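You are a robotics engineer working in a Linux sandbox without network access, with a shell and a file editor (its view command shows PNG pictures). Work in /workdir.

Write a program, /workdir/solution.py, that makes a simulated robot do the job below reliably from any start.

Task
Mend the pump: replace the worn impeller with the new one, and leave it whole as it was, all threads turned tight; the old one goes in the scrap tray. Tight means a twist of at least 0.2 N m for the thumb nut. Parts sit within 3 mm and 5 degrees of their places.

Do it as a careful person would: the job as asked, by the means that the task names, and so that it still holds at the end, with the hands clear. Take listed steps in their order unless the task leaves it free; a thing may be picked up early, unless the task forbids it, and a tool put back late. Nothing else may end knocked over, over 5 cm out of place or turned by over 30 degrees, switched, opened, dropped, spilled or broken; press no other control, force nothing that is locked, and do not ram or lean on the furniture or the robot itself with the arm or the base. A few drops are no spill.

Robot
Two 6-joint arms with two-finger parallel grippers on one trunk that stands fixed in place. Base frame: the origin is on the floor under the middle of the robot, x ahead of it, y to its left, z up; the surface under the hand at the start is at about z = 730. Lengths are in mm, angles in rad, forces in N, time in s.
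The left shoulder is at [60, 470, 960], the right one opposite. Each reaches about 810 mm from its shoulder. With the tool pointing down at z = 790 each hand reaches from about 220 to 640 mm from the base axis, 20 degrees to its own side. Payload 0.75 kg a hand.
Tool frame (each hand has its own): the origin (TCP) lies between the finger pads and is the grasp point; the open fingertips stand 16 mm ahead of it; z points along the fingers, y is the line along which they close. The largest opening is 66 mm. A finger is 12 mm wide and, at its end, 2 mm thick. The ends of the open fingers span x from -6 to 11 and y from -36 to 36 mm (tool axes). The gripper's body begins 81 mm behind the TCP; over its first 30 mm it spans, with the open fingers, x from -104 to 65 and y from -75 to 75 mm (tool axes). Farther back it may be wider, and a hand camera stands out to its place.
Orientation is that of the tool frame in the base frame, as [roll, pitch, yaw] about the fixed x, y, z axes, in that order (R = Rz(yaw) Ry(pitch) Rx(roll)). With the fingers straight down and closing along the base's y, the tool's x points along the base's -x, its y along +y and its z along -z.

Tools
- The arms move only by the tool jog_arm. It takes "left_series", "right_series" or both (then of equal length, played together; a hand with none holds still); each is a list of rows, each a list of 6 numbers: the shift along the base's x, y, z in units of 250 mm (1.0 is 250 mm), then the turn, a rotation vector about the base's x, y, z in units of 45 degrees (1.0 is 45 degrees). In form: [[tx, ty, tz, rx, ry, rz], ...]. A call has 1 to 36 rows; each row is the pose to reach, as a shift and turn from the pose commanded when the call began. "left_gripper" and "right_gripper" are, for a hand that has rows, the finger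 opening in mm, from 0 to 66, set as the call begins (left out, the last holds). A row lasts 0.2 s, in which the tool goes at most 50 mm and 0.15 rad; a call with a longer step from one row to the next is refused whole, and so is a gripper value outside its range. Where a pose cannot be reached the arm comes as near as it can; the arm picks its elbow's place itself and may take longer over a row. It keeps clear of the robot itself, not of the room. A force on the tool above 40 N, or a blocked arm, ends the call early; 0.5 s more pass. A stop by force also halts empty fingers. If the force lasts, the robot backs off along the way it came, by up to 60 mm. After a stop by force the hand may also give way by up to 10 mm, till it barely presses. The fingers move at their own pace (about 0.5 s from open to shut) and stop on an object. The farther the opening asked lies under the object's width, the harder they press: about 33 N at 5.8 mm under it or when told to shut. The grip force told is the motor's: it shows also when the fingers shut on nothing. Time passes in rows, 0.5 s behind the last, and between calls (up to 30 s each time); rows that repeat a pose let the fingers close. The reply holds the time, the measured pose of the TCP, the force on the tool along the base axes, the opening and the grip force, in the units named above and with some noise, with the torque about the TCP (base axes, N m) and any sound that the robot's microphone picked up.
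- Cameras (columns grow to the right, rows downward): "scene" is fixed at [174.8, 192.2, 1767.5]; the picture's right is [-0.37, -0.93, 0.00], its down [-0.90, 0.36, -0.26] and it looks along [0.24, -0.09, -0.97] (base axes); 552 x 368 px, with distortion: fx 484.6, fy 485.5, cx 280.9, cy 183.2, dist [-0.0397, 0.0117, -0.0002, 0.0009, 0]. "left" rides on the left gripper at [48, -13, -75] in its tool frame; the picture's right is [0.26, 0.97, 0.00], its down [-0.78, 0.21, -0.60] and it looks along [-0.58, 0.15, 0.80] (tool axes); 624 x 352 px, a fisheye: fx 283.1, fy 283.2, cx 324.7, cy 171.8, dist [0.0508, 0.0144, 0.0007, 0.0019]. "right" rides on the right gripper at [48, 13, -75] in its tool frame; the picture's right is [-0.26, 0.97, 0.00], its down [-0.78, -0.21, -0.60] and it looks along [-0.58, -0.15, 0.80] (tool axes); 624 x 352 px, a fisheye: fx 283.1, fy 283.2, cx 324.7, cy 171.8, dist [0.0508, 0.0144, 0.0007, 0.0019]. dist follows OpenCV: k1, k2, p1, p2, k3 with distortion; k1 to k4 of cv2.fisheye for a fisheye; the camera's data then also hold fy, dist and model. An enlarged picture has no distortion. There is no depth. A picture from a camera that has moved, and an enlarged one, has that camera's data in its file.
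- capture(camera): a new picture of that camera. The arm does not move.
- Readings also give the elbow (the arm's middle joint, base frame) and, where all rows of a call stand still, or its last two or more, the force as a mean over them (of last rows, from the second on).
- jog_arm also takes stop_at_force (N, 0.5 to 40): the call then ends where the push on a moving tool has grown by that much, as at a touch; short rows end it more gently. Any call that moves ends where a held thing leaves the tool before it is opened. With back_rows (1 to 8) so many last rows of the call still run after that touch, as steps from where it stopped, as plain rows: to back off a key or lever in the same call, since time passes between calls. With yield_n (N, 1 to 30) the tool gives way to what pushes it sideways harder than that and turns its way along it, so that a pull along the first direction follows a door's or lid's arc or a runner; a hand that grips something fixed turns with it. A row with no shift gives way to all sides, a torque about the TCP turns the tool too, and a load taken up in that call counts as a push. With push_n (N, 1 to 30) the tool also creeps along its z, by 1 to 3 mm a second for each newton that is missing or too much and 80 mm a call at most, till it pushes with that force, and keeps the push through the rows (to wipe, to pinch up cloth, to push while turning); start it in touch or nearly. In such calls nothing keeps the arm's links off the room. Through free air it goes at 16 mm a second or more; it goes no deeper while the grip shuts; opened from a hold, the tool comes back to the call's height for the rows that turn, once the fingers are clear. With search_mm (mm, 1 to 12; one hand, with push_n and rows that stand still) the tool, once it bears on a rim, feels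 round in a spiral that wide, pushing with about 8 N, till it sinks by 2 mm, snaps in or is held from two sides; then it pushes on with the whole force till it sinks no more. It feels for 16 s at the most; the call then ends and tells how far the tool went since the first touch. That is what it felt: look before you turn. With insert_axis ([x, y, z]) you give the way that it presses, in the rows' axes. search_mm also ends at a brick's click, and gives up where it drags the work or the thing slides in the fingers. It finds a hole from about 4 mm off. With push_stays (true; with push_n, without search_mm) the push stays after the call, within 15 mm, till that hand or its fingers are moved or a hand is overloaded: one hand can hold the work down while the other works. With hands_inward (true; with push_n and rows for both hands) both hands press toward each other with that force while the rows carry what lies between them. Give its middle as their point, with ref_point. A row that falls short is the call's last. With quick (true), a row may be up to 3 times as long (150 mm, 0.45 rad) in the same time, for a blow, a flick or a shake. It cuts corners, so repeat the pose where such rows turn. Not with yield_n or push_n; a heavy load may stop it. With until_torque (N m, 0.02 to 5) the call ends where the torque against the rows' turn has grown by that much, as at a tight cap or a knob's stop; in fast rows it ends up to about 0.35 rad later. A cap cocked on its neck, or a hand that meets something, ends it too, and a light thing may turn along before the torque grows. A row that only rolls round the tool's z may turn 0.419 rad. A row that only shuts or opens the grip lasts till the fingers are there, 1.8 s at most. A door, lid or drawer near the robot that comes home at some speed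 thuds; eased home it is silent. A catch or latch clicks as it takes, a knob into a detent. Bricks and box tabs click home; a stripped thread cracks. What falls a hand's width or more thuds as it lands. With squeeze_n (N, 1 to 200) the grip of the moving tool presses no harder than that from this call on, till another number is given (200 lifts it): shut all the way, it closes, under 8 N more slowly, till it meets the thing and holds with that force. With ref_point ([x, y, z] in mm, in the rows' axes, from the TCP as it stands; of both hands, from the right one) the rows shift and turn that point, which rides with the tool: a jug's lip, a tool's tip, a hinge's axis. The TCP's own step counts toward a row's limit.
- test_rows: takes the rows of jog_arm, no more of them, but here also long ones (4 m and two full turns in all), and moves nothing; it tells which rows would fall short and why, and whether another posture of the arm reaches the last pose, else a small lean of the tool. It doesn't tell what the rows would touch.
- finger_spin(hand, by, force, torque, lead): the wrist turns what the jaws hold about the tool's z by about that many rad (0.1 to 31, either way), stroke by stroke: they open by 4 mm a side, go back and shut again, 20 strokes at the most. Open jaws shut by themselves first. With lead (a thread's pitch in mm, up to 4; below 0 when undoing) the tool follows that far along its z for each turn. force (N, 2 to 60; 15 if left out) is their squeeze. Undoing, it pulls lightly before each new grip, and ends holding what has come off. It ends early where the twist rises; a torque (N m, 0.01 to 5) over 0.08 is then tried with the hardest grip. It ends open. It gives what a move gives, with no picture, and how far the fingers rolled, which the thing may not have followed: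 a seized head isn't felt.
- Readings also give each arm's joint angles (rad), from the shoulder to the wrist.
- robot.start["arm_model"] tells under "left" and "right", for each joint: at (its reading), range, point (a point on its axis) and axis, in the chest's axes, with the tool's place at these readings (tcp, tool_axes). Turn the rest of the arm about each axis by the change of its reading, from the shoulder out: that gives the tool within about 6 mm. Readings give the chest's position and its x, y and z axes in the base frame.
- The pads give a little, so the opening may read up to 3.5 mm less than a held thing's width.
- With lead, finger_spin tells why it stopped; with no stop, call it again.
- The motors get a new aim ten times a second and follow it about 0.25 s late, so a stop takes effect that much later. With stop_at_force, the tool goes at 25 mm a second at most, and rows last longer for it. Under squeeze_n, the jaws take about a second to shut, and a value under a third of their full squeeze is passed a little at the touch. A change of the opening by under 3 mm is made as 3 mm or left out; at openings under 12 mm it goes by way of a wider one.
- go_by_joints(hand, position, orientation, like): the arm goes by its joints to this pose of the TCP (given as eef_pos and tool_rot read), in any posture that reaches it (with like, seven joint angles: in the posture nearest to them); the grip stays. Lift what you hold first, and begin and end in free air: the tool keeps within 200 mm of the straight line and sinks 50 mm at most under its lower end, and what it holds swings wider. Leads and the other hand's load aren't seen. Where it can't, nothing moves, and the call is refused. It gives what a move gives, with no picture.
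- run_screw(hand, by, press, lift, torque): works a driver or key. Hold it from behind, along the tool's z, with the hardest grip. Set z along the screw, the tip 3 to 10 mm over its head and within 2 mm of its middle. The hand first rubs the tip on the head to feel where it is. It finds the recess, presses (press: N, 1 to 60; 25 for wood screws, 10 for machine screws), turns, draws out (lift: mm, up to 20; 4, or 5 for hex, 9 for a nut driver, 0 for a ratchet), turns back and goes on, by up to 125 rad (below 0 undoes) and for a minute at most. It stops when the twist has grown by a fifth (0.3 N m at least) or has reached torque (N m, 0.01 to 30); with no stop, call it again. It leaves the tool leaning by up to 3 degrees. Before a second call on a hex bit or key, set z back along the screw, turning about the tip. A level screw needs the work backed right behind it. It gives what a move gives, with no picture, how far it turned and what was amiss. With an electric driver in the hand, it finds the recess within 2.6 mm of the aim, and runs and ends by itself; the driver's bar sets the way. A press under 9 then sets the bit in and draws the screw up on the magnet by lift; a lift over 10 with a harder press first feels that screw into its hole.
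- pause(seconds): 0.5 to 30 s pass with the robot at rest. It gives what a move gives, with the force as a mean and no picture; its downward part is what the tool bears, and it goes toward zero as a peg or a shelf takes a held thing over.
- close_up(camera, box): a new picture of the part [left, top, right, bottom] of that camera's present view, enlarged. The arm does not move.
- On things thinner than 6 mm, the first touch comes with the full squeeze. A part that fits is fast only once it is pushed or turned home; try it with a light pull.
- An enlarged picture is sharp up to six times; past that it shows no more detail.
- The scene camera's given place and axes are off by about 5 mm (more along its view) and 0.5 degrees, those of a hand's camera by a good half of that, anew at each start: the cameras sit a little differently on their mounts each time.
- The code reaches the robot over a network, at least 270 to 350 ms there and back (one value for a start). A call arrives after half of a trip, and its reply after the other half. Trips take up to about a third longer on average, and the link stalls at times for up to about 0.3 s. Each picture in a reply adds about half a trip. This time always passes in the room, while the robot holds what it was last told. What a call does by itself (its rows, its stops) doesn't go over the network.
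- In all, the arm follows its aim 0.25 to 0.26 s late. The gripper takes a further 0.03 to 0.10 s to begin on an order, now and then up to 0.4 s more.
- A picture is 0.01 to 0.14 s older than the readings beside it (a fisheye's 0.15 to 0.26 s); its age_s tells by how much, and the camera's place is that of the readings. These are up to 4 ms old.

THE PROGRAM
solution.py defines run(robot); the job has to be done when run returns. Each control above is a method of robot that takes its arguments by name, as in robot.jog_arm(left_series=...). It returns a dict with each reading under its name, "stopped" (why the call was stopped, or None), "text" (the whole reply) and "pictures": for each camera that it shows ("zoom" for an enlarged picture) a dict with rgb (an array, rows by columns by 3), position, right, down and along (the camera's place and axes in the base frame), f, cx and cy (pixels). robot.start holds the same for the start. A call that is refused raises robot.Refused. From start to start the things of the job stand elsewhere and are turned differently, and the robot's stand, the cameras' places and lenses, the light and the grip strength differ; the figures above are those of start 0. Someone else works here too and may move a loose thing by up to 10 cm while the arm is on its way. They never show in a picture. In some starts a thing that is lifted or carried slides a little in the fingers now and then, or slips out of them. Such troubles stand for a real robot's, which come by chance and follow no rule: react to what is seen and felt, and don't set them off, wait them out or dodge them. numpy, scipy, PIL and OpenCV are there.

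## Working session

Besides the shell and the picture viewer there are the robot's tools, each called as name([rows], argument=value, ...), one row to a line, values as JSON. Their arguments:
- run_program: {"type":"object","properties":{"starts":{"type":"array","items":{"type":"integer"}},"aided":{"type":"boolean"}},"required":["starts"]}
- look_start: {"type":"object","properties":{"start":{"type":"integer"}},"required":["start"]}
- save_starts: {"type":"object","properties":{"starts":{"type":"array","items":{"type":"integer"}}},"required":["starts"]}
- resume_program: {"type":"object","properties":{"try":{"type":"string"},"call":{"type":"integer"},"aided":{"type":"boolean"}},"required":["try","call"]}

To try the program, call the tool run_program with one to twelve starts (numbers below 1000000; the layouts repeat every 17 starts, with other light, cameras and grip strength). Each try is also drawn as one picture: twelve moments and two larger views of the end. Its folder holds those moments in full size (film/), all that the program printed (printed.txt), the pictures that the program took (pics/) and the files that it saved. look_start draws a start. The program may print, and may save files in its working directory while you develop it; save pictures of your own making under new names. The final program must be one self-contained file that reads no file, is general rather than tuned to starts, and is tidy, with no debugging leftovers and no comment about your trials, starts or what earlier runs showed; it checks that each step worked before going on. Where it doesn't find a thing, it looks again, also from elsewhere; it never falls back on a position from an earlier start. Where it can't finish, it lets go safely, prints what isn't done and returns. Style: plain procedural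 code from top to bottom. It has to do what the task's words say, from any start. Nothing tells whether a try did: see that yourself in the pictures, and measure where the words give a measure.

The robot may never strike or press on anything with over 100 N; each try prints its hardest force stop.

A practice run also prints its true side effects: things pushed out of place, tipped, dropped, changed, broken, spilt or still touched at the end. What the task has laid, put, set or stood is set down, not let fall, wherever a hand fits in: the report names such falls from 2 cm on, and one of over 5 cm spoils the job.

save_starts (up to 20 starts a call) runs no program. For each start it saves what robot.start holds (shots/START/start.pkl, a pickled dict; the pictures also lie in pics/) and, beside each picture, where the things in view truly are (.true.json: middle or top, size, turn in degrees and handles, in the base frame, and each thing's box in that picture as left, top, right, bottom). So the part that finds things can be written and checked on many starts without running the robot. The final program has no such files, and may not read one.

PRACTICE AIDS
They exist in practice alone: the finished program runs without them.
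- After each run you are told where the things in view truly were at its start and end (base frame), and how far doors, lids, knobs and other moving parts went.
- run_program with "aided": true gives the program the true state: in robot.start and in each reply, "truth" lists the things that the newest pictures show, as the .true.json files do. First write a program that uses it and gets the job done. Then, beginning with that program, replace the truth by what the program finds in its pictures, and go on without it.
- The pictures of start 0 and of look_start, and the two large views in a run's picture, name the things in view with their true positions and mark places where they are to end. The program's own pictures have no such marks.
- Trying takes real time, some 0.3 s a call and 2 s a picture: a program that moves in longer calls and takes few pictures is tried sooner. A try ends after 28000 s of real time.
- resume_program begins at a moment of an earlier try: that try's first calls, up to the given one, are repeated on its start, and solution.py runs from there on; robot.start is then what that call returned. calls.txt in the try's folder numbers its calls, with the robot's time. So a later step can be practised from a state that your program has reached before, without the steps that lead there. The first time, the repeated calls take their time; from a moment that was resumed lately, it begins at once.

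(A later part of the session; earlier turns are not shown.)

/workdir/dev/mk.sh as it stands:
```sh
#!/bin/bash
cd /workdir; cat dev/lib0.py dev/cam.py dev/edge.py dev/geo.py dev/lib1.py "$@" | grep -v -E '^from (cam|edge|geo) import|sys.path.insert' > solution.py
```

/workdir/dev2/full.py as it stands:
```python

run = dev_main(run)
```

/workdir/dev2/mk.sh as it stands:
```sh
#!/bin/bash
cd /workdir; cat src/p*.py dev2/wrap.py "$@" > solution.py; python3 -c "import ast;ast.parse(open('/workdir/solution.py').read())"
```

```bash
cd /workdir && cat src/p6*.py
```

```text
# ---------------------------------------------------------------- looking and calibrating

FREE = (40, 40, 40, 0.2, 0.2, 0.2)
STANDING = (20, 20, 0.7, 0.002, 0.002, 0.1)
FROM_AFAR = (20, 20, 5, 0.005, 0.005, 0.2)
TIPPED = (20, 20, 8, 0.3, 0.3, 0.2)
IN_HAND = (1.5, 1.5, 1.5, 0.01, 0.01, 0.03)
SLID = (5, 5, 5, 0.12, 0.12, 0.1)
TRAVEL_HEIGHT = BOARD_TOP + 182


def hand_view(arm, picture):
    """The view of a picture of the arm's camera; its given place also tells the joints' newest readings."""
    tool = make_pose(-arm.camera_shift) @ given_pose(picture) @ inverse(arm.given_mount)
    arm.joints = backward(arm, tool, arm.joints)
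    fingers = make_fingers(arm.width)
    fingers.pose = tool_pose(arm)
    if arm.held:
        arm.held.pose = fingers.pose @ arm.grasp
    return make_view(picture, fingers.pose @ arm.mount, [fingers])


def look(arm):
    return hand_view(arm, arm.robot.capture(camera=arm.side)["pictures"][arm.side])


def enlarge(robot, camera, view, thing):
    """An enlarged picture of the thing and of what is round it."""
    middle = carried(thing.pose, thing.face * UP)
    limits = np.array(view.image.shape[1::-1])
    half = view.focal[0] * (1.3 * thing.radius + 28) / length(middle - view.pose[:3, 3])
    size = int(np.clip(2 * half, 70, limits.min()))
    corner = np.clip(project(view, middle) - size / 2, 0, limits - size).astype(int).tolist()
    return robot.close_up(camera=camera, box=corner + [edge + size for edge in corner])["pictures"]["zoom"]


def look_closely(arm, thing):
    if thing.radius > 30:
        return look(arm)
    lens = make_view(arm.lens, tool_pose(arm) @ arm.mount)
    return hand_view(arm, enlarge(arm.robot, arm.side, lens, thing))


def scene_view(picture):
    return make_view(picture, given_pose(picture))


def best_fit(view, bench, thing, poses, spread, enough=0.7):
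    """The best of the fits that begin at these poses."""
    best = Record(pose=thing.pose, share=0.0, count=0, expected=0)
    for pose in poses:
        result = fit(view, altered(thing, pose=pose), [bench.ground, *others(bench, thing)], spread)
        if result.share > best.share:
            best = result
        if best.share > enough:
            break
    return best


def is_found(thing, result):
    return result.share > (0.75 if thing.shiny else 0.5) and result.count > 25


def identify(view, bench, thing, spread):
    """Fits a thing that stands about at its pose or, if it is a part, one that lies tipped there."""
    turns = (0, 0.13, -0.13, np.pi / 2) if thing.headings > 1 and spread is FROM_AFAR else (0,)
    poses = [thing.pose @ upright([0, 0, 0], turn) for turn in turns]
    result = best_fit(view, bench, thing, poses, TIPPED if tilt_of(thing.pose) > 0.01 else spread)
    if thing.seat is not None and result.share < (0.85 if thing.shiny else 0.62):
        poses = [nudged(thing.pose, [0, 0, 0, *tilt, 0]) for tilt in [(0, 0), *circle(0.25, 4)]]
        tipped = best_fit(view, bench, thing, poses, TIPPED)
        if tipped.share > result.share + 0.12:
            return tipped
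    return result


def note_pose(bench, thing, pose):
    """Notes where the thing is. If it is nearly upright it stands, at the nearer of its two like headings."""
    if tilt_of(pose) < 0.06:
        last = 0.0 if thing.pose is None else heading_of(thing.pose)
        pose = upright(pose[:3, 3], last + wrapped(2 * (heading_of(pose) - last)) / 2)
    if thing.name == "pump":
        put_pump(bench, pose)
    else:
        thing.pose = pose


def sight(arm, bench, thing):
    """Fits the thing, or the pump if it sits on that, where it is thought to be. Tells whether it is there."""
    thing = assembly(bench) if thing.seated or thing is bench.pump else thing
    result = identify(look_closely(arm, thing), bench, thing, STANDING)
    if arm.held and thing.name == "pump" and result.count < 100:
        return result.expected < 60 or result.share > 0.3
    if is_found(thing, result):
        note_pose(bench, thing, result.pose)
    return is_found(thing, result)


def spot(bench, thing, view, closer_view, centre, radius):
    """Looks in the view for the thing's like within radius of centre, and makes sure in a closer view."""
    on_board = centre[2] == BOARD_TOP
    known = [other for other in others(bench, thing) if on_board and other is not bench.tray]
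    headings = np.arange(thing.headings) * np.pi / thing.headings
    trial = altered(thing, pose=upright(centre))
    for pose in look_alikes(altered(view, hiding=view.hiding + known), trial, bench.ground, radius, headings)[:3]:
        trial.pose = pose
        result = identify(closer_view(trial), bench, trial, FROM_AFAR)
        if is_found(thing, result):
            note_pose(bench, thing, raised(result.pose, on_board * (BOARD_TOP - result.pose[2, 3])))
            return True
    return False


def spot_from_afar(bench, thing):
    view = scene_view(bench.robot.capture(camera="scene")["pictures"]["scene"])
    return spot(bench, thing, view, lambda trial: scene_view(enlarge(bench.robot, "scene", view, trial)),
                np.array([430, 50, BOARD_TOP]), 420)


def spot_from_hand(arm, bench, thing, place, turn):
    """Looks for the thing round the place, from above and from the side given by turn."""
    heading = bearing(arm, np.r_[place, 0]) + turn
    lift(arm)
    move(arm, hand_pose([*(place - circle(60, 1, heading)[0]), TRAVEL_HEIGHT + 40], heading),
         opening=None if arm.held else 66)
    levels = [BOARD_TOP]
    if thing.seat is not None and bench.pump.pose is not None and length(place - bench.pump.pose[:2, 3]) < 200:
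        levels.append(BOARD_TOP + thing.seat[2, 3])
    view = look(arm)
    return any(spot(bench, thing, view, lambda trial: look_closely(arm, trial), np.r_[place, level], 150)
               for level in levels)


def search(bench, thing):
    """Looks for a thing round its last place, then with the scene camera, then with each hand all over the table."""
    thing = assembly(bench) if thing.seated or thing is bench.pump else thing
    if thing.pose is not None:
        if any(spot_from_hand(bench.arm, bench, thing, thing.pose[:2, 3], turn) for turn in (0, 1.0, -1.0)):
            return
    rest(bench.arm)
    if spot_from_afar(bench, thing) or spot_from_afar(bench, thing):
        return
    for arm in (bench.left, bench.right):
        found = any(spot_from_hand(arm, bench, thing, np.array([x, arm.sign * y]), 0)
                    for x, y in [(380, 470), (520, 420), (520, 230), (360, 230), (380, 60)])
        rest(arm)
        if found:
            return
    raise RuntimeError("the %s is not to be found" % thing.name)


def lift(arm):
    """Takes the hand straight up to where it clears everything."""
    here = tool_pose(arm)
    if here[2, 3] < TRAVEL_HEIGHT - 8:
        move(arm, raised(here, TRAVEL_HEIGHT - here[2, 3]), 25)


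def rest(arm):
    """Takes the hand up and aside, out of the way of the other arm and of the scene camera."""
    pose = hand_pose(arm.points[1] + [270, arm.sign * 130, 50], arm.sign * 0.45)
    if length(difference(pose, tool_pose(arm))) > 30:
        lift(arm)
        move(arm, pose, 45)


def solve_calibration(arm, bench, sightings, mount, mount_spread):
    """Finds the joints' offsets, the arm's shift and the camera's mount that explain the sightings of the pump."""
    spread = np.r_[np.full(6, 0.05), np.full(3, 15.0), mount_spread]

    def misses(guess):
        arm.offsets, arm.shift, arm.mount = guess[:6], guess[6:9], nudged(mount, guess[9:])
        rows = [guess / spread]
        for joints, seen, covariance in sightings:
            noise = np.linalg.cholesky(covariance + np.diag([0.2] * 3 + [0.0015] * 3) ** 2)
            miss = difference(tool_pose(arm, joints) @ arm.mount @ seen, bench.pump.pose)
            rows.append(np.linalg.solve(noise, miss))
        return np.concatenate(rows)

    misses(least_squares(misses, np.zeros(15), x_scale=spread, loss="soft_l1", f_scale=2.0).x)


def sight_pump(view, bench):
    """Fits the pump to a view whose direction may still be off by several degrees."""
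    whole, eye = assembly(bench), view.pose[:3, 3]
    result = best_fit(view, bench, whole, [whole.pose], FREE)
    if result.share > 0.7:
        return result
    poses = [whole.pose]
    for pose in look_alikes(view, whole, bench.ground, 60, heading_of(whole.pose) + np.array([0, 0.08, -0.08]))[:4]:
        expected, seen = (unit(place[:3, 3] + whole.face * UP - eye) for place in (whole.pose, pose))
        swing = make_pose(eye, rotation(np.cross(expected, seen))) @ make_pose(-eye)
        poses += [swing @ make_pose(whole.pose[:3, 3], pose[:3, :3]), pose]
    return best_fit(view, bench, whole, poses, FREE)


def stations(arm, bench):
    """Hand poses from which the camera sees the pump in several different ways."""
    centre = bench.pump.pose[:3, 3]
    outward = bearing(arm, centre)
    beyond = length((centre - arm.points[1])[:2]) - 600
    poses = []
    for back, height, turn, lean in [(90, 250, 0, 0.1), (40, 200, 1.3, 0), (40, 200, -1.3, 0), (140, 190, 0, 0.4),
                                     (50, 190, 0.5, 0), (60, 220, -0.5, 0), (100, 230, 0.8, 0.2)]:
        if beyond > 0:
            back, turn, lean = back + beyond, 0.4 * turn, lean + 0.1 + beyond / 500
        pose = hand_pose(centre + [*circle(-back, 1, outward)[0], height], outward + turn)
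        poses.append(leant(arm, pose, lean))
    return poses


def calibrate(arm, bench):
    """Looks at the pump from several poses, and at the fingers, to learn where the hand truly is."""
    sightings, brightest = [], 0
    for pose in stations(arm, bench):
        move(arm, pose, opening=66)
        view = look(arm)
        brightest = np.maximum(brightest, view.image)
        result = sight_pump(view, bench)
        if result.share > 0.55 and result.count > 100:
            sightings.append((arm.joints, inverse(view.pose) @ result.pose, result.covariance))
            solve_calibration(arm, bench, sightings, arm.given_mount, [2.5] * 3 + [0.005] * 3)
        if len(sightings) == 4:
            break
    view.image, view.pose = brightest, arm.given_mount
    fingers = max((fit(view, Record(pose=make_pose(depth * UP)), [], [4] * 3 + [0.005] * 3, 20, finger_edges)
                   for depth in (0, -3, 3, -6, 6)), key=lambda result: result.share)
    if len(sightings) < 2 or fingers.share < 0.75:
        bench.missing = bench.pump
        raise RuntimeError("the %s hand's camera could not be calibrated" % arm.side)
    solve_calibration(arm, bench, sightings, inverse(fingers.pose) @ arm.given_mount, [0.25] * 3 + [0.003] * 3)
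    arm.calibrated = True


def take_over(bench, arm):
    """Gets the other arm out of the way, and this one ready."""
    rest(bench.right if arm is bench.left else bench.left)
    bench.arm = arm
    if not arm.calibrated:
        calibrate(arm, bench)
```

```bash
cd /workdir && cat src/p7*.py src/p8*.py
```

```text
# ---------------------------------------------------------------- taking and putting

PINCH_AHEAD = 11.0
HOVER = 42.0
HAND_BODY = [box((-104, 65), (-75, 75), (-300, -81)), box((25, 78), (-38, 38), (-300, -62))]
HANDOVER = (-130, -100)


def pinch_pose(point, heading, lean):
    """The tool's pose at which the ends of the fingers are on either side of the point."""
    return hand_pose(point, heading, lean) @ make_pose(-PINCH_AHEAD * UP)


def lean_for(arm, pose):
    """The lean with which the hand works easily on a part at the pose."""
    return needed_lean(arm, hand_pose(pose[:3, 3] + 38 * UP, 0), EASY_REACH)


def better_arm(bench, thing):
    return min((bench.left, bench.right), key=lambda arm: lean_for(arm, thing.pose))


def clearance(pose, opening, obstacles):
    """How far the hand at this pose stays from the obstacles' points."""
    local = carried(inverse(pose), obstacles)
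    return min((local @ solid.planes[:, :3].T + solid.planes[:, 3]).max(1).min()
               for solid in HAND_BODY + make_fingers(opening).solids)


def grip_pose(arm, bench, part, pose, lean):
    """How to hold the part when it has this pose: square to it, within reach and with room for the hand."""
    point = carried(pose, part.pinch * UP)
    outward = bearing(arm, point)
    if part.seated:
        return pinch_pose(point, outward, lean)
    obstacles = np.vstack([top_points(other) for other in others(bench, part)])
    wish = 0.0
    if part.headings > 1:
        wish = bearing(arm, bench.pump.pose[:3, 3]) + heading_of(pose) - heading_of(bench.pump.pose) - outward
        wish = wrapped(2 * wish) / 2

    def merit(turn):
        grip = pinch_pose(point, outward + turn, lean)
        return (min(clearance(grip, part.width + 14, obstacles), 15) - 3 * abs(turn - wish)
                - 200 * needed_lean(arm, grip, EASY_REACH + 3) - 100 * abs(grip[:3, 1] @ pose[:3, 2]))

    return pinch_pose(point, outward + max([wish, *np.arange(-2.2, 2.21, 0.2)], key=merit), lean)


def travel(arm, bench, goal, opening=None):
    """Moves up, over and down to the goal, high enough to clear the pump where the way leads near it."""
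    here = tool_pose(arm)
    line = np.linspace(here[:2, 3], goal[:2, 3], 20)
    if length(line[-1] - line[0]) > 12:
        height = max(here[2, 3], goal[2, 3], BOARD_TOP + 72)
        if length(line - bench.pump.pose[:2, 3]).min() < 215:
            height = max(height, TRAVEL_HEIGHT)
        if height > here[2, 3] + 8:
            move(arm, raised(here, height - here[2, 3]), 25)
        if height > goal[2, 3] + 8:
            move(arm, raised(goal, height - goal[2, 3]), opening=opening)
    move(arm, goal, opening=opening)


def confirm(arm, bench, thing):
    if not sight(arm, bench, thing):
        bench.missing = thing
        raise RuntimeError("the %s is not where it was" % thing.name)


def approach(arm, bench, thing, goal_of, height):
    """Brings the hand to height over a goal that goes with the thing, and gives that goal as seen from there."""
    for _ in range(4):
        goal = goal_of()
        travel(arm, bench, raised(goal, height), None if arm.held else 66)
        confirm(arm, bench, thing)
        goal, before = goal_of(), goal
        if length((goal - before)[:3, 3]) < 8:
            return goal
    raise RuntimeError("the %s could not be approached" % thing.name)


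def check_grasp(arm, bench):
    """Measures how the held part lies between the fingers, where it may have slid."""
    part = arm.held
    view = look_closely(arm, part)
    result = best_fit(view, bench, part, [part.pose], IN_HAND)
    slid = best_fit(view, bench, part, [part.pose, raised(part.pose, -4), raised(part.pose, -8)], SLID, result.share - 0.03)
    turned = tilt_of(inverse(result.pose) @ slid.pose) > 0.04
    if slid.share > result.share + (-0.03 if turned else 0.1):
        result = slid
    if is_found(part, result):
        arm.grasp, part.pose = inverse(tool_pose(arm)) @ result.pose, result.pose


def release(arm, opening):
    """Opens the fingers and draws them up clear of the part."""
    arm.held = None
    set_fingers(arm, opening)
    here = tool_pose(arm)
    move(arm, raised(here, 12), 6, free=False)
    move(arm, raised(here, HOVER), 20, 66)


def pick(arm, bench, part, lean):
    """Grips the part, with the hand leant at least by lean, and lifts it clear of what it is on."""
    def grip():
        return grip_pose(arm, bench, part, part.pose, max(lean, lean_for(arm, part.pose)))

    goal = approach(arm, bench, part, grip, HOVER)
    opening = min(part.width + 13, 66)
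    move(arm, raised(goal, 16), 20, opening)
    move(arm, goal, 6)
    settle(arm, goal)
    set_fingers(arm, 0)
    if not holds(arm, part):
        release(arm, opening)
        raise RuntimeError("the fingers missed the %s" % part.name)
    rise = BOARD_TOP + part.entry + 5 - part.pose[2, 3] if part.pose[2, 3] > BOARD_TOP + 50 else 0
    here, was_seated = tool_pose(arm), part.seated
    arm.held, arm.grasp, part.seated = part, inverse(here) @ part.pose, False
    arm.grasp[1, 3] = 0
    move(arm, raised(here, max(rise, 11) + 10 * (part is bench.cap)), 5, free=False)
    if tool_pose(arm)[2, 3] < here[2, 3] + 3:
        move(arm, here, 5, free=False)
        part.seated = was_seated
        release(arm, opening)
        raise RuntimeError("the %s did not come off" % part.name)


def set_down(arm, bench, position):
    """Lowers the held part till it rests at the position, lets it go and sees that it is there."""
    part = arm.held
    check_grasp(arm, bench)
    goal = putting_pose(arm, bench, position)
    move(arm, raised(goal, 10), 20)
    for depth in (2, 4, 6, 9, 12):
        move(arm, raised(goal, -depth), 4, free=False)
        if tool_pose(arm)[2, 3] > goal[2, 3] - depth + 1.5:
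            break
    part.pose = upright([*part.pose[:2, 3], position[2]], heading_of(part.pose))
    release(arm, min(part.width + 13, 66))
    confirm(arm, bench, part)


def putting_pose(arm, bench, position):
    """The tool's pose at which the held part stands at the position."""
    part = arm.held
    if part.headings > 1:
        return squared_pose(arm, upright(position, heading_of(bench.pump.pose)))
    hand = grip_pose(arm, bench, part, upright(position), np.arcsin(-arm.grasp[0, 2]))
    return upright(position, heading_of(hand @ arm.grasp)) @ inverse(arm.grasp)


def squared_pose(arm, pose):
    """The tool's pose at which the held part has this pose or its like, half a turn round, if that suits the wrist."""
    outward = circle(1, 1, bearing(arm, pose[:3, 3]))[0]
    return min((pose @ upright([0, 0, 0], turn) @ inverse(arm.grasp) for turn in (0, np.pi)),
               key=lambda tool: tool[:2, 0] @ outward)


def free_spot(bench, part, wish, arms):
    """A place on the board, near the wished one in the pump's frame, that is clear and in reach of the arms."""
    grid = np.stack(np.meshgrid(np.arange(-175 + part.radius, 136 - part.radius, 5.0), np.arange(-310, 311, 5.0), [0]), -1)
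    spots = carried(bench.pump.pose, grid.reshape(-1, 3))
    spots[:, 2] = BOARD_TOP
    foot = top_points(altered(part, pose=upright([0, 0, 0], heading_of(bench.pump.pose))))
    obstacles = cKDTree(np.vstack([top_points(other) for other in others(bench, part)])[:, :2])
    room = obstacles.query(spots[:, None, :2] + foot[ConvexHull(foot[:, :2]).vertices, :2])[0].min(1)
    cost = (length(spots - carried(bench.pump.pose, [*wish, 0])) + 20 * np.clip(30 - room, 0, None)
            + 20 * np.clip(145 - length(spots - bench.pump.pose[:3, 3]), 0, None))
    for other in others(bench, part):
        cost += 1000 * (length(spots - other.pose[:3, 3]) < other.radius)
    for arm in arms:
        cost += 10 * np.clip(length((spots - arm.points[1] - arm.shift)[:, :2]) - EASY_REACH + 15, 0, None)
    return spots[cost.argmin()]


def park(arm, bench, part, wish, arms):
    """Takes the part and stands it on a free place of the board that these arms reach."""
    take_over(bench, arm)
    position = free_spot(bench, part, wish, arms)
    if not arm.held:
        pick(arm, bench, part, lean_for(arm, upright(position)))
    travel(arm, bench, raised(putting_pose(arm, bench, position), 30))
    set_down(arm, bench, position)


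def make_handy(arm, bench, part):
    """Sees that the part stands upright where this arm, with an empty hand, takes it easily."""
    holder = bench.arm if bench.arm.held else None
    if holder or lean_for(arm, part.pose) > 0.05 or tilt_of(part.pose) > 0.06:
        helper = holder or (bench.left if part.seated else better_arm(bench, part))
        wish = HANDOVER if helper is not arm else carried(inverse(bench.pump.pose), part.pose[:3, 3])[:2]
        park(helper, bench, part, wish, [helper, arm])
    take_over(bench, arm)


# ---------------------------------------------------------------- fitting parts

def seating_pose(arm, bench):
    """The tool's pose at which the held part is on its seat."""
    part = arm.held
    seat = bench.pump.pose @ part.seat
    if part.headings > 1:
        return squared_pose(arm, seat)
    hand = hand_pose(seat[:3, 3], bearing(arm, seat[:3, 3]), np.arcsin(-arm.grasp[0, 2]))
    return upright(seat[:3, 3], heading_of(hand @ arm.grasp)) @ inverse(arm.grasp)


def feel_for_hole(arm, goal, radius, twist):
    """Slides the part, which bears on a rim, round a widening spiral about the goal."""
    path = []
    for share in np.linspace(0.15, 1, 27):
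        angle = 5 * np.pi * share
        change = [*circle(radius * share, 1, angle)[0], 0, 0, 0, twist * np.sin(1.7 * angle)]
        path.append(joints_for(arm, nudged(goal, change), arm.joints))
    follow(arm, path)


def insert(arm, bench):
    """Lowers the held part over its shaft or studs down to its seat."""
    part = arm.held
    depth = part.entry - part.seat[2, 3]
    approach(arm, bench, bench.pump, lambda: seating_pose(arm, bench), depth + 14)
    check_grasp(arm, bench)
    goal = seating_pose(arm, bench)
    move(arm, raised(goal, depth + 2), 3)
    settle(arm, raised(goal, depth + 2), 0.35)
    move(arm, raised(goal, depth - 5), 1.5, free=False)
    for radius in (1.5, 2.5, 3.5, None):
        if tool_pose(arm)[2, 3] < goal[2, 3] + depth - 2.5:
            break
        if radius is None:
            raise RuntimeError("the %s did not go on" % part.name)
        feel_for_hole(arm, raised(goal, depth - 5), radius, radius * 0.006 * (part.headings > 1))
    goal = nudged(goal, difference(tool_pose(arm), goal) * [1, 1, 0, 0, 0, 1])
    for height in (*np.arange(depth - 14, 2, -10), -2.5):
        move(arm, raised(goal, height), 2.5, free=False)
        if tool_pose(arm)[2, 3] > goal[2, 3] + max(height + 2, 0) + 3:
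            raise RuntimeError("the %s stuck on its way down" % part.name)
    return goal


def press_home(arm, goal):
    """Pushes the held part harder and harder till it is heard to snap in."""
    for depth in range(4, 19, 2):
        if "snap" not in arm.heard:
            move(arm, raised(goal, -depth), 2, free=False)
    move(arm, goal, 3, free=False)
    if "snap" not in arm.heard:
        raise RuntimeError("the %s did not snap in" % arm.held.name)


def is_on_seat(arm, bench, part):
    """Looks whether the part is where it belongs on the pump."""
    confirm(arm, bench, part)
    result = best_fit(look_closely(arm, part), bench, part, [part.pose], (0.7, 0.7, 4, 0.02, 0.02, 0.02))
    return is_found(part, result) and length((result.pose - part.pose)[:3, 3]) < 2.5


# ---------------------------------------------------------------- thumb nuts

NUT_OPEN, NUT_LIGHT = 32, 22
SNUG_TWIST, TIGHT_TWIST = 0.08, 0.33


def reach_nut(arm, bench, nut):
    """Puts the open fingers round the nut, so that they cover its rim from its seat to the top of its thread."""
    def grip():
        point = carried(bench.pump.pose, [*nut.seat[:2, 3], NUT_TIGHT + 10.5])
        return pinch_pose(point, bearing(arm, point), lean_for(arm, make_pose(point - 16 * UP)))

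    goal = approach(arm, bench, nut, grip, HOVER)
    move(arm, raised(goal, 22), 20, NUT_OPEN)
    move(arm, goal, 6)
    settle(arm, goal)
    return goal


def leave_nut(arm, bench, nut, goal, height):
    """Takes the fingers off the nut, whose foot is now at this height."""
    nut.seat[2, 3] = height
    put_pump(bench, bench.pump.pose)
    roll(arm, joints_for(arm, goal)[5], NUT_OPEN)
    move(arm, raised(goal, 22), 8, free=False)
    move(arm, raised(goal, HOVER), 20, 66)


def undo(arm, bench, nut):
    """Turns the nut back, stroke by stroke, for more turns than its thread has."""
    goal = reach_nut(arm, bench, nut)
    for stroke in range(8):
        roll(arm, -ROLL_LIMIT, NUT_OPEN)
        roll(arm, ROLL_LIMIT, NUT_LIGHT if stroke else 0)
    leave_nut(arm, bench, nut, goal, NUT_FREE)


def pull_tight(arm):
    """Turns the snug nut on in small steps with the hardest grip. Tells whether the twist was reached."""
    roll(arm, 0.5, NUT_OPEN)
    set_fingers(arm, 0)
    twists = [0.0]
    for _ in range(16):
        roll(arm, arm.aim[5] - (0.06 if twists[-1] < TIGHT_TWIST else 0.01))
        twists.append(-arm.torque @ tool_pose(arm)[:3, 2])
        if min(twists[-2:]) > TIGHT_TWIST:
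            return True
    return False


def tighten(arm, bench, nut):
    """Runs the nut down its thread, stroke by stroke, and pulls it tight."""
    goal = reach_nut(arm, bench, nut)
    for _ in range(11):
        roll(arm, ROLL_LIMIT, NUT_OPEN)
        set_fingers(arm, NUT_LIGHT)
        if roll(arm, -ROLL_LIMIT, step=0.18, until_torque=SNUG_TWIST) and pull_tight(arm):
            leave_nut(arm, bench, nut, goal, NUT_TIGHT)
            return
    leave_nut(arm, bench, nut, goal, NUT_FREE)
    nut.seated = False
    raise RuntimeError("the %s did not take its thread" % nut.name)


# ---------------------------------------------------------------- the steps of the job

def survey(bench):
    """Finds the things of the job and calibrates the left arm, which does the fine work."""
    for arm in (bench.right, bench.left):
        anchor(arm)
        rest(arm)
    for thing in (bench.pump, bench.tray, bench.new):
        if thing.pose is None:
            search(bench, thing)
    take_over(bench, bench.left)


def take_off(bench, part, wish):
    """Takes a part off the pump and stands it on the board."""
    if bench.left.held or part.pose[2, 3] > BOARD_TOP + 20:
        park(bench.left, bench, part, wish, [bench.left])


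def take_off_nut(bench, nut, wish):
    if nut.seated:
        undo(bench.left, bench, nut)
    take_off(bench, nut, wish)


def is_scrapped(bench):
    place = carried(inverse(bench.tray.pose), bench.worn.pose[:3, 3])
    return not bench.arm.held and length(place[:2]) < 25 and place[2] < 9 and tilt_of(bench.worn.pose) < 0.06


def scrap(bench):
    """Lays the worn impeller in the middle of the tray."""
    if is_scrapped(bench):
        return
    arm = better_arm(bench, bench.tray)
    if not arm.held:
        make_handy(arm, bench, bench.worn)
        pick(arm, bench, bench.worn, lean_for(arm, bench.tray.pose))
    approach(arm, bench, bench.tray, lambda: putting_pose(arm, bench, carried(bench.tray.pose, 4 * UP)), 60)
    set_down(arm, bench, carried(bench.tray.pose, 4 * UP))
    if not is_scrapped(bench):
        raise RuntimeError("the worn impeller is not well in the tray")


def install(bench, part):
    """Takes a part from the board and puts it on its seat."""
    arm = bench.left

    def over_seat():
        seat = bench.pump.pose @ part.seat
        return pinch_pose(carried(seat, part.pinch * UP), bearing(arm, seat[:3, 3]), lean_for(arm, seat))

    if not part.seated:
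        make_handy(arm, bench, part)
        if part.radius > 30:
            approach(arm, bench, bench.pump, over_seat, 65)
        pick(arm, bench, part, lean_for(arm, bench.pump.pose @ part.seat))
        arm.heard = ""
        goal = insert(arm, bench)
        if part is bench.cap:
            press_home(arm, goal)
        part.seated = True
        release(arm, min(part.width + 9, 66))
        put_pump(bench, bench.pump.pose)
    else:
        travel(arm, bench, raised(over_seat(), HOVER), 66)
    if not is_on_seat(arm, bench, part):
        part.seated = False
        raise RuntimeError("the %s is not on its seat" % part.name)


def fasten(bench, nut):
    """Puts a thumb nut on its stud and turns it tight."""
    if not nut.seated:
        install(bench, nut)
    tighten(bench.left, bench, nut)
    if not is_on_seat(bench.left, bench, nut):
        raise RuntimeError("the %s is tight but not down" % nut.name)


def recover(bench):
    """Frees the hand after a mishap, and looks for what has fallen or was moved."""
    arm = bench.arm
    if arm.held and not holds(arm, arm.held):
        bench.missing, arm.held = arm.held, None
        bench.missing.pose = upright([*bench.missing.pose[:2, 3], BOARD_TOP], heading_of(bench.missing.pose))
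    if not arm.held:
        set_fingers(arm, max(arm.width + 8, NUT_OPEN))
    if tool_pose(arm)[2, 3] < TRAVEL_HEIGHT - 20:
        move(arm, raised(tool_pose(arm), 20), 5, free=False)
    lift(arm)
    if bench.missing:
        search(bench, bench.missing)
        bench.missing = None


def attempt(bench, step, *arguments):
    """Does a step, and after a mishap does it again. Tells whether it got done."""
    for mishaps in range(6):
        try:
            if mishaps:
                recover(bench)
            step(bench, *arguments)
            return True
        except (RuntimeError, bench.robot.Refused) as trouble:
            print("Trouble: %s." % trouble)
    return False


def withdraw(bench):
    """Puts down what is still held and takes both hands away."""
    arm = bench.arm
    if arm.held:
        park(arm, bench, arm.held, HANDOVER, [arm])
    rest(arm)


def run(robot):
    bench = make_bench(robot)
    right_nut, left_nut = bench.nuts
    steps = [("find the pump, the tray and the new impeller", survey),
             ("take off the right thumb nut", take_off_nut, right_nut, (-70, 180)),
             ("take off the left thumb nut", take_off_nut, left_nut, (0, 180)),
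             ("take off the strainer", take_off, bench.strainer, (-80, 305)),
             ("take off the cover", take_off, bench.cover, (50, 305)),
             ("pull off the hub cap", take_off, bench.cap, (70, 180)),
             ("lay the worn impeller in the scrap tray", scrap),
             ("fit the new impeller", install, bench.new),
             ("press on the hub cap", install, bench.cap),
             ("fit the cover", install, bench.cover),
             ("fit the strainer", install, bench.strainer),
             ("tighten the right thumb nut", fasten, right_nut),
             ("tighten the left thumb nut", fasten, left_nut)]
    while steps and attempt(bench, *steps[0][1:]):
        steps.pop(0)
    bench.missing = None
    if not attempt(bench, withdraw):
        print("The hands could not be taken clear.")
    print("Not done: %s." % "; ".join(step[0] for step in steps) if steps else "The pump is mended.")
```

View /workdir/start0/pics/000_scene.png

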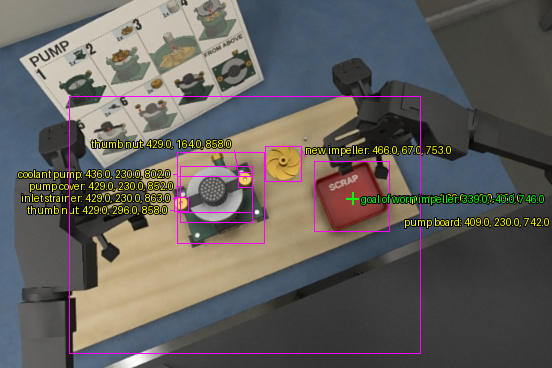

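run_program(starts=[0], aided=true)

```text
start 0: the program ran to its end; ended at 13 s after 6 calls; force stops 0; side effects: none; picture: runs/019_start0/film.png
truly, at the start (base frame, mm): new impeller middle [466.0, 67.0, 753.0], turned -152.0 degrees; pump cover middle [429.0, 230.0, 852.0], turned -90.0 degrees; inlet strainer middle [429.0, 230.0, 863.0], turned -90.0 degrees; thumb nut middle [429.0, 296.0, 858.0], turned -90.0 degrees; thumb nut middle [429.0, 164.0, 858.0], turned -90.0 degrees; scrap tray top [339.0, -40.0, 746.0], turned -90.0 degrees; scrap tray middle [339.0, -40.0, 754.0], turned -90.0 degrees; coolant pump middle [436.0, 230.0, 802.0], turned -90.0 degrees; pump board middle [409.0, 230.0, 742.0], turned -90.0 degrees
truly, at the end (base frame, mm): new impeller middle [466.0, 67.0, 753.0], turned -152.0 degrees; pump cover middle [429.0, 230.0, 852.0], turned -90.0 degrees; inlet strainer middle [429.0, 230.0, 863.0], turned -90.0 degrees; thumb nut middle [429.0, 296.0, 858.0], turned -90.0 degrees; thumb nut middle [429.0, 164.0, 858.0], turned -90.0 degrees; scrap tray top [339.0, -40.0, 746.0], turned -90.0 degrees; coolant pump middle [436.0, 230.0, 802.0], turned -90.0 degrees
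nch.ground, *others(bench, thing)], spread)
  File "solution.py", line 1490, in fit
    state={t.name: (None if t.pose is None else t.pose.copy(), t.seated, getattr(t, 'seat', np.eye(4)).copy()) for t in [b.pump, b.tray, *b.parts]}))
                                                                         ^^^^^^^^^^^^^^^^^^^^^^^^^^^^^^^^^^
AttributeError: 'NoneType' object has no attribute 'copy'
```

```bash
cd /workdir && sed -i "s/getattr(t, 'seat', np.eye(4)).copy())/(np.eye(4) if t.seat is None else t.seat.copy()))/" dev2/wrap.py && dev2/mk.sh dev2/full.py; cat dev2/off.py | head -90
```

```text
# offline helpers: load pictures of a run as views
import glob,pickle,json,os,sys
exec(''.join(open(f).read() for f in sorted(glob.glob('/workdir/src/p*.py'))))
np.set_printoptions(precision=2,suppress=True,linewidth=170)
def load_run(run):
    L=pickle.load(open(run+'/log.pkl','rb'))
    files=sorted(glob.glob(run+'/pics/*.png'),key=lambda f:int(os.path.basename(f).split('_')[0]))
    files=[f for f in files if not os.path.basename(f).startswith('000')]
    P=[l for l in L[1:] if l['r']['pictures']]
    assert len(P)==len(files),(len(P),len(files))
    out={}; w={}
    for l in L:
        for s in('left','right'):
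            if s+'_grip_width' in l['r']: w[s]=l['r'][s+'_grip_width']
        l['w']=dict(w)
    for l,f in zip(P,files):
        p=dict(list(l['r']['pictures'].values())[0]); p['file']=f; p['w']=l['w']; p['n']=l['n']; p['camera']=l['kw']['camera']; p['truth']=l['r'].get('truth')
        out[int(os.path.basename(f).split('_')[0])]=p
    return out
def rgb(p):
    p=dict(p); p['rgb']=cv2.imread(p['file'])[:,:,::-1].copy(); return p
def arm_view(arm,p):
    p=rgb(p); arm.width=p['w'][arm.side]
    tool=make_pose(-arm.camera_shift)@given_pose(p)@inverse(arm.given_mount)
    arm.joints=joints_for(arm,tool)
    return hand_view(arm,p)
def rectify(view,centre,half,px=8,tick=5):
    s=np.arange(-half*px,half*px+1)/px
    g=np.stack([*np.meshgrid(-s,-s)[::-1],np.zeros((len(s),)*2)],-1)+centre
    im=np.clip(255*(np.clip(sample(view.image,project(view,g)),0,255)/255)**0.7,0,255).astype(np.uint8)[:,:,::-1].copy()
    for k in range(-(half//tick)*tick,half+1,tick):
        c=int((k+half)*px); m=int(half*px)
        cv2.line(im,(c,m-4),(c,m+4),(0,0,255) if k%(2*tick)==0 else (255,0,0),1); cv2.line(im,(m-4,c),(m+4,c),(0,0,255) if k%(2*tick)==0 else (255,0,0),1)
    return im
def circ(view,centre,r0,dr=1.2):
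    """fit a level circle at centre height: returns centre shift and radius"""
    c=np.array(centre,float); r=r0
    for it in range(3):
        d=np.c_[circle(1,120),np.zeros(120)]; o=np.arange(-dr,dr+1e-6,dr/30)
        pts=c+d[:,None]*(r+o)[None,:,None]
        uv=project(view,pts); pr=sample(view.image,uv); s=length(pr[:,2:]-pr[:,:-2]); k=s.argmax(1); e=o[1:-1][k]; w=np.minimum(s.max(1),np.percentile(s.max(1),60))*in_picture(view,uv[:,30])*(k>0)*(k<len(o)-3)
        w=w*np.isinf(cast(view.hiding,view.pose[:3,3],unit(pts[:,30]-view.pose[:3,3]))[0])
        A=np.c_[d[:,:2],np.ones(120)]; x=np.zeros(3)
        for sc in (1,.5,.25,.12,.12):
            ww=w/(1+((e-A@x)/sc)**2)**2; x=np.linalg.solve(A.T@(A*ww[:,None])+1e-6*np.eye(3),A.T@(ww*e))
        c[:2]+=x[:2]; r+=x[2]
    return np.r_[c[:2]-np.array(centre)[:2],r,np.mean((np.abs(e-A@x)<.15)&(w>0))]
def grid(ims,cols,out='/workdir/v.png'):
    H=max(i.shape[0] for i in ims); W=max(i.shape[1] for i in ims)
    o=np.zeros((H*((len(ims)+cols-1)//cols),W*cols,3),np.uint8)
    for k,i in enumerate(ims): o[k//cols*H:k//cols*H+i.shape[0],k%cols*W:k%cols*W+i.shape[1]]=i
    cv2.imwrite(out,o)
class _R:
    start=pickle.load(open('/workdir/shots/0/start.pkl','rb'))
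_runs={}
def records(run):
    if run not in _runs: _runs[run]=({p['n']:p for p in load_run(run).values()},pickle.load(open(run+'/fits.pkl','rb')))
    return _runs[run][1]
def rebuild(run,f):
    records(run); p=rgb(_runs[run][0][f['n']]); b=make_bench(_R)
    for t in [b.pump,b.tray,*b.parts]:
        t.pose,t.seated,seat=f['state'][t.name]
        if hasattr(t,'seat'): t.seat=seat
    hid=[]
    for T in f['fingers']:
        g=make_fingers(f['widths'][p['camera']=='right']); g.pose=T; hid.append(g)
    v=make_view(p,f['view'],hid); v.camera=p['camera']; v.file=p['file']
    t=assembly(b) if f['name']=='pump' else [t for t in [b.tray,*b.parts] if t.name==f['name']][0]
    return v,b,Record(**{**vars(t),'pose':f['pose']})
def overlay(view,thing,oth,k=None,crop=True,label=''):
    k=k or (2 if view.grain==1 else 1)
    im=cv2.resize((255*(np.clip(view.image,0,255)/255)**.75).astype(np.uint8),None,fx=k,fy=k,interpolation=cv2.INTER_CUBIC)
    e=visible_edges(view,thing,oth)
    if len(e.points):
        uv=project(view,carried(thing.pose,e.points)); tg,w=match_edges(view,uv,e,2)
        for u,t,n,ww in zip(uv,tg,e.normals,w):
            good=ww>0 and abs((t-u)@n)<view.grain
            cv2.circle(im,tuple(np.round(((u+.5)*k-.5)*16).astype(int).tolist()),24,(0,255,0) if good else (255,0,0),-1,cv2.LINE_AA,4)
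        if crop:
            lo=np.maximum(uv.min(0)*k-30,0).astype(int); hi=(uv.max(0)*k+30).astype(int); im=im[lo[1]:hi[1],lo[0]:hi[0]]
            s=460/max(im.shape[:2]); im=cv2.resize(im,None,fx=s,fy=s,interpolation=cv2.INTER_AREA if s<1 else cv2.INTER_CUBIC)
    im=im[:,:,::-1].copy(); cv2.putText(im,label,(3,14),cv2.FONT_HERSHEY_SIMPLEX,.45,(0,255,255),1); return im
def refit(run,f,draw=False,spread=None):
    v,b,t=rebuild(run,f); oth=[b.ground,*others(b,t)]
    r=best_fit(v,b,t,[t.pose],spread or f['spread'])
    r.moved=difference(r.pose,t.pose)*[1,1,1,57.3,57.3,57.3] if hasattr(r,'pose') else np.zeros(6)
    if draw: r.im=overlay(v,Record(**{**vars(t),'pose':getattr(r,'pose',t.pose)}),oth,label='%s #%d %.2f n%d'%(run[5:],f['k'],r.share,r.count))
    return r
```

run_program(starts=[0], aided=true)

```text
start 0: the program ran to its end; ended at 1181 s after 539 calls; force stops 0; side effects: none; picture: runs/020_start0/film.png
truly, at the start (base frame, mm): new impeller middle [466.0, 67.0, 753.0], turned -152.0 degrees; pump cover middle [429.0, 230.0, 852.0], turned -90.0 degrees; inlet strainer middle [429.0, 230.0, 863.0], turned -90.0 degrees; thumb nut middle [429.0, 296.0, 858.0], turned -90.0 degrees; thumb nut middle [429.0, 164.0, 858.0], turned -90.0 degrees; scrap tray top [339.0, -40.0, 746.0], turned -90.0 degrees; scrap tray middle [339.0, -40.0, 754.0], turned -90.0 degrees; coolant pump middle [436.0, 230.0, 802.0], turned -90.0 degrees; pump board middle [409.0, 230.0, 742.0], turned -90.0 degrees
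truly, at the end (base frame, mm): pump cover middle [431.0, 228.0, 852.0], turned -90.0 degrees; inlet strainer middle [431.0, 228.0, 863.0], turned -90.0 degrees; thumb nut middle [430.0, 295.0, 858.0], turned -95.0 degrees; thumb nut middle [430.0, 163.0, 858.0], turned -31.0 degrees; worn impeller middle [341.0, -41.0, 757.0], turned -120.0 degrees; scrap tray top [339.0, -40.0, 746.0], turned -90.0 degrees; coolant pump middle [437.0, 229.0, 802.0], turned -90.0 degrees
Trouble: the pump is not where it was.
Trouble: the pump is not where it was.
Trouble: the left thumb nut is not where it was.
The pump is mended.
```

View /workdir/runs/020_start0/film.png

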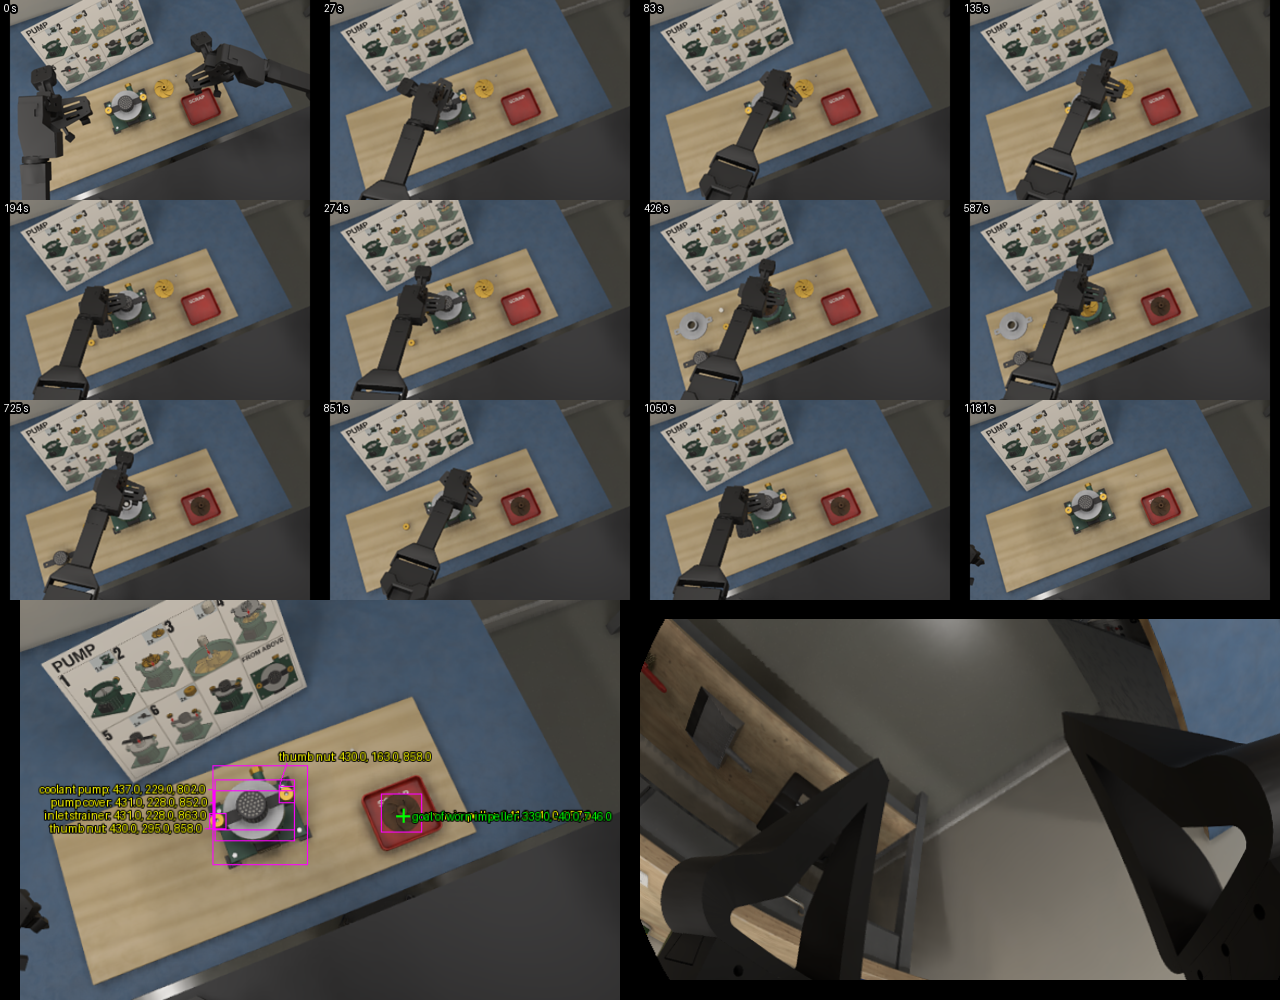

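```bash
cd /workdir && wc runs/020_start0/dev.txt; grep -v -E "^\[[0-9]+ [0-9]+s\]     (move|roll|settle|fingers)" runs/020_start0/dev.txt | grep -v "  fit " | cut -c1-150
```

```text
  646 15498 77912 runs/020_start0/dev.txt
[0 0s] CHECKPOINT 00 call 0
[0 0s] SURVEY
[4 11s] SEARCH pump
[4 11s] SPOT_FROM_AFAR pump
[6 11s] SEARCH scrap tray
[6 11s] SPOT_FROM_AFAR scrap tray
[8 11s] SEARCH new impeller
[8 11s] SPOT_FROM_AFAR new impeller
[18 40s] calib left [ 0.   -0.18  0.03 -0.2   0.61 -1.99] [ 7.49  1.96 -1.  ] [ 0.41 -0.42 -1.59 -0.1  -0.08 -0.  ]
[18 40s] CHECKPOINT 01 call 18
[18 40s] TAKE_OFF_NUT right thumb nut
[18 40s] UNDO left right thumb nut
[46 135s] TAKE_OFF right thumb nut
[46 135s] PARK left right thumb nut
[46 135s] PICK left right thumb nut
[58 158s] SET_DOWN left
[58 158s] CHECK_GRASP left
[65 168s] CHECKPOINT 02 call 65
[65 168s] TAKE_OFF_NUT left thumb nut
[65 168s] UNDO left left thumb nut
[91 259s] TAKE_OFF left thumb nut
[91 259s] PARK left left thumb nut
[91 259s] PICK left left thumb nut
[104 281s] SET_DOWN left
[104 281s] CHECK_GRASP left
[111 292s] CHECKPOINT 03 call 111
[111 292s] TAKE_OFF strainer
[111 292s] PARK left strainer
[111 292s] PICK left strainer
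[121 316s] SET_DOWN left
[121 316s] CHECK_GRASP left
[128 327s] CHECKPOINT 04 call 128
[128 327s] TAKE_OFF cover
[128 327s] PARK left cover
[128 327s] PICK left cover
[143 360s] SET_DOWN left
[143 360s] CHECK_GRASP left
[151 371s] CHECKPOINT 05 call 151
[151 371s] TAKE_OFF hub cap
[151 371s] PARK left hub cap
[151 371s] PICK left hub cap
[160 390s] TEXT heard: pop
[163 397s] SET_DOWN left
[163 397s] CHECK_GRASP left
[171 409s] CHECKPOINT 06 call 171
[171 409s] SCRAP
[171 409s] PICK left worn impeller
[183 435s] SET_DOWN left
[183 435s] CHECK_GRASP left
[190 446s] CHECKPOINT 07 call 190
[190 446s] INSTALL new impeller
[194 455s] PICK left new impeller
[206 478s] INSERT left
[210 486s] CHECK_GRASP left
[220 506s] IS_ON_SEAT left new impeller
[222 506s] CHECKPOINT 08 call 222
[222 506s] INSTALL hub cap
[222 506s] PICK left hub cap
[234 530s] INSERT left
[238 538s] TROUBLE in insert the pump is not where it was
[238 538s] RECOVER
[240 542s] SEARCH pump
[240 542s] SPOT_FROM_HAND left pump
[242 544s] SPOT_FROM_HAND left pump
[245 550s] INSTALL hub cap
[245 550s] PARK left hub cap
[247 559s] SET_DOWN left
[247 559s] CHECK_GRASP left
[254 569s] PICK left hub cap
[261 581s] INSERT left
[265 589s] TROUBLE in insert the pump is not where it was
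[265 589s] RECOVER
[267 594s] SEARCH pump
[267 594s] SPOT_FROM_HAND left pump
[269 597s] SPOT_FROM_HAND left pump
[271 602s] SPOT_FROM_HAND left pump
[274 609s] INSTALL hub cap
[274 609s] PARK left hub cap
[276 618s] SET_DOWN left
[276 618s] CHECK_GRASP left
[283 628s] PICK left hub cap
[293 644s] INSERT left
[297 652s] CHECK_GRASP left
[305 666s] PRESS_HOME left
[306 668s] TEXT heard: snap
[310 675s] IS_ON_SEAT left hub cap
[312 675s] CHECKPOINT 09 call 312
[312 675s] INSTALL cover
[314 678s] PICK left cover
[322 695s] INSERT left
[326 703s] CHECK_GRASP left
[335 721s] IS_ON_SEAT left cover
[337 721s] CHECKPOINT 10 call 337
[337 721s] INSTALL strainer
[339 724s] PICK left strainer
[346 741s] INSERT left
[350 749s] CHECK_GRASP left
[361 769s] IS_ON_SEAT left strainer
[363 769s] CHECKPOINT 11 call 363
[363 769s] FASTEN right thumb nut
[363 769s] INSTALL right thumb nut
[363 769s] PICK left right thumb nut
[374 790s] INSERT left
[378 798s] CHECK_GRASP left
[386 816s]     FEEL (1.5, 0.0) off [-1.51  0.82 -0.51 -0.18 -0.17 -0.18] F [-0.2 -0.2 -2.9] T [-0.02 -0.06  0.04] w 24.8 32
[390 824s] IS_ON_SEAT left right thumb nut
[392 824s] TIGHTEN left right thumb nut
[419 930s] STOP stopped in row 23 (left hand): the torque grew by the amount asked; the commanded pose is now the measured one
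[420 931s] PULL_TIGHT left
[430 946s] IS_ON_SEAT left right thumb nut
[432 946s] CHECKPOINT 12 call 432
[432 946s] FASTEN left thumb nut
[432 946s] INSTALL left thumb nut
[432 946s] PICK left left thumb nut
[441 964s] INSERT left
[445 971s] CHECK_GRASP left
[453 990s]     FEEL (1.5, 0.0) off [-0.61  0.41 -0.48  0.13  0.22 -0.1 ] F [ 1.2  0.9 -1.2] T [ 0.   -0.04  0.01] w 24.1 33
[457 997s] IS_ON_SEAT left left thumb nut
[459 997s] TIGHTEN left left thumb nut
[488 1104s] STOP stopped in row 28 (left hand): the torque grew by the amount asked; the commanded pose is now the measured one
[489 1105s] PULL_TIGHT left
[503 1125s] IS_ON_SEAT left left thumb nut
[504 1125s] TROUBLE in is_on_seat the left thumb nut is not where it was
[504 1125s] RECOVER
[506 1128s] SEARCH left thumb nut
[506 1128s] SPOT_FROM_HAND left pump
[509 1131s] FASTEN left thumb nut
[509 1131s] TIGHTEN left left thumb nut
[521 1154s] STOP stopped in row 2 (left hand): the torque grew by the amount asked; the commanded pose is now the measured one
[522 1156s] PULL_TIGHT left
[535 1174s] IS_ON_SEAT left left thumb nut
[537 1174s] CHECKPOINT 13 call 537
[537 1174s] WITHDRAW
```

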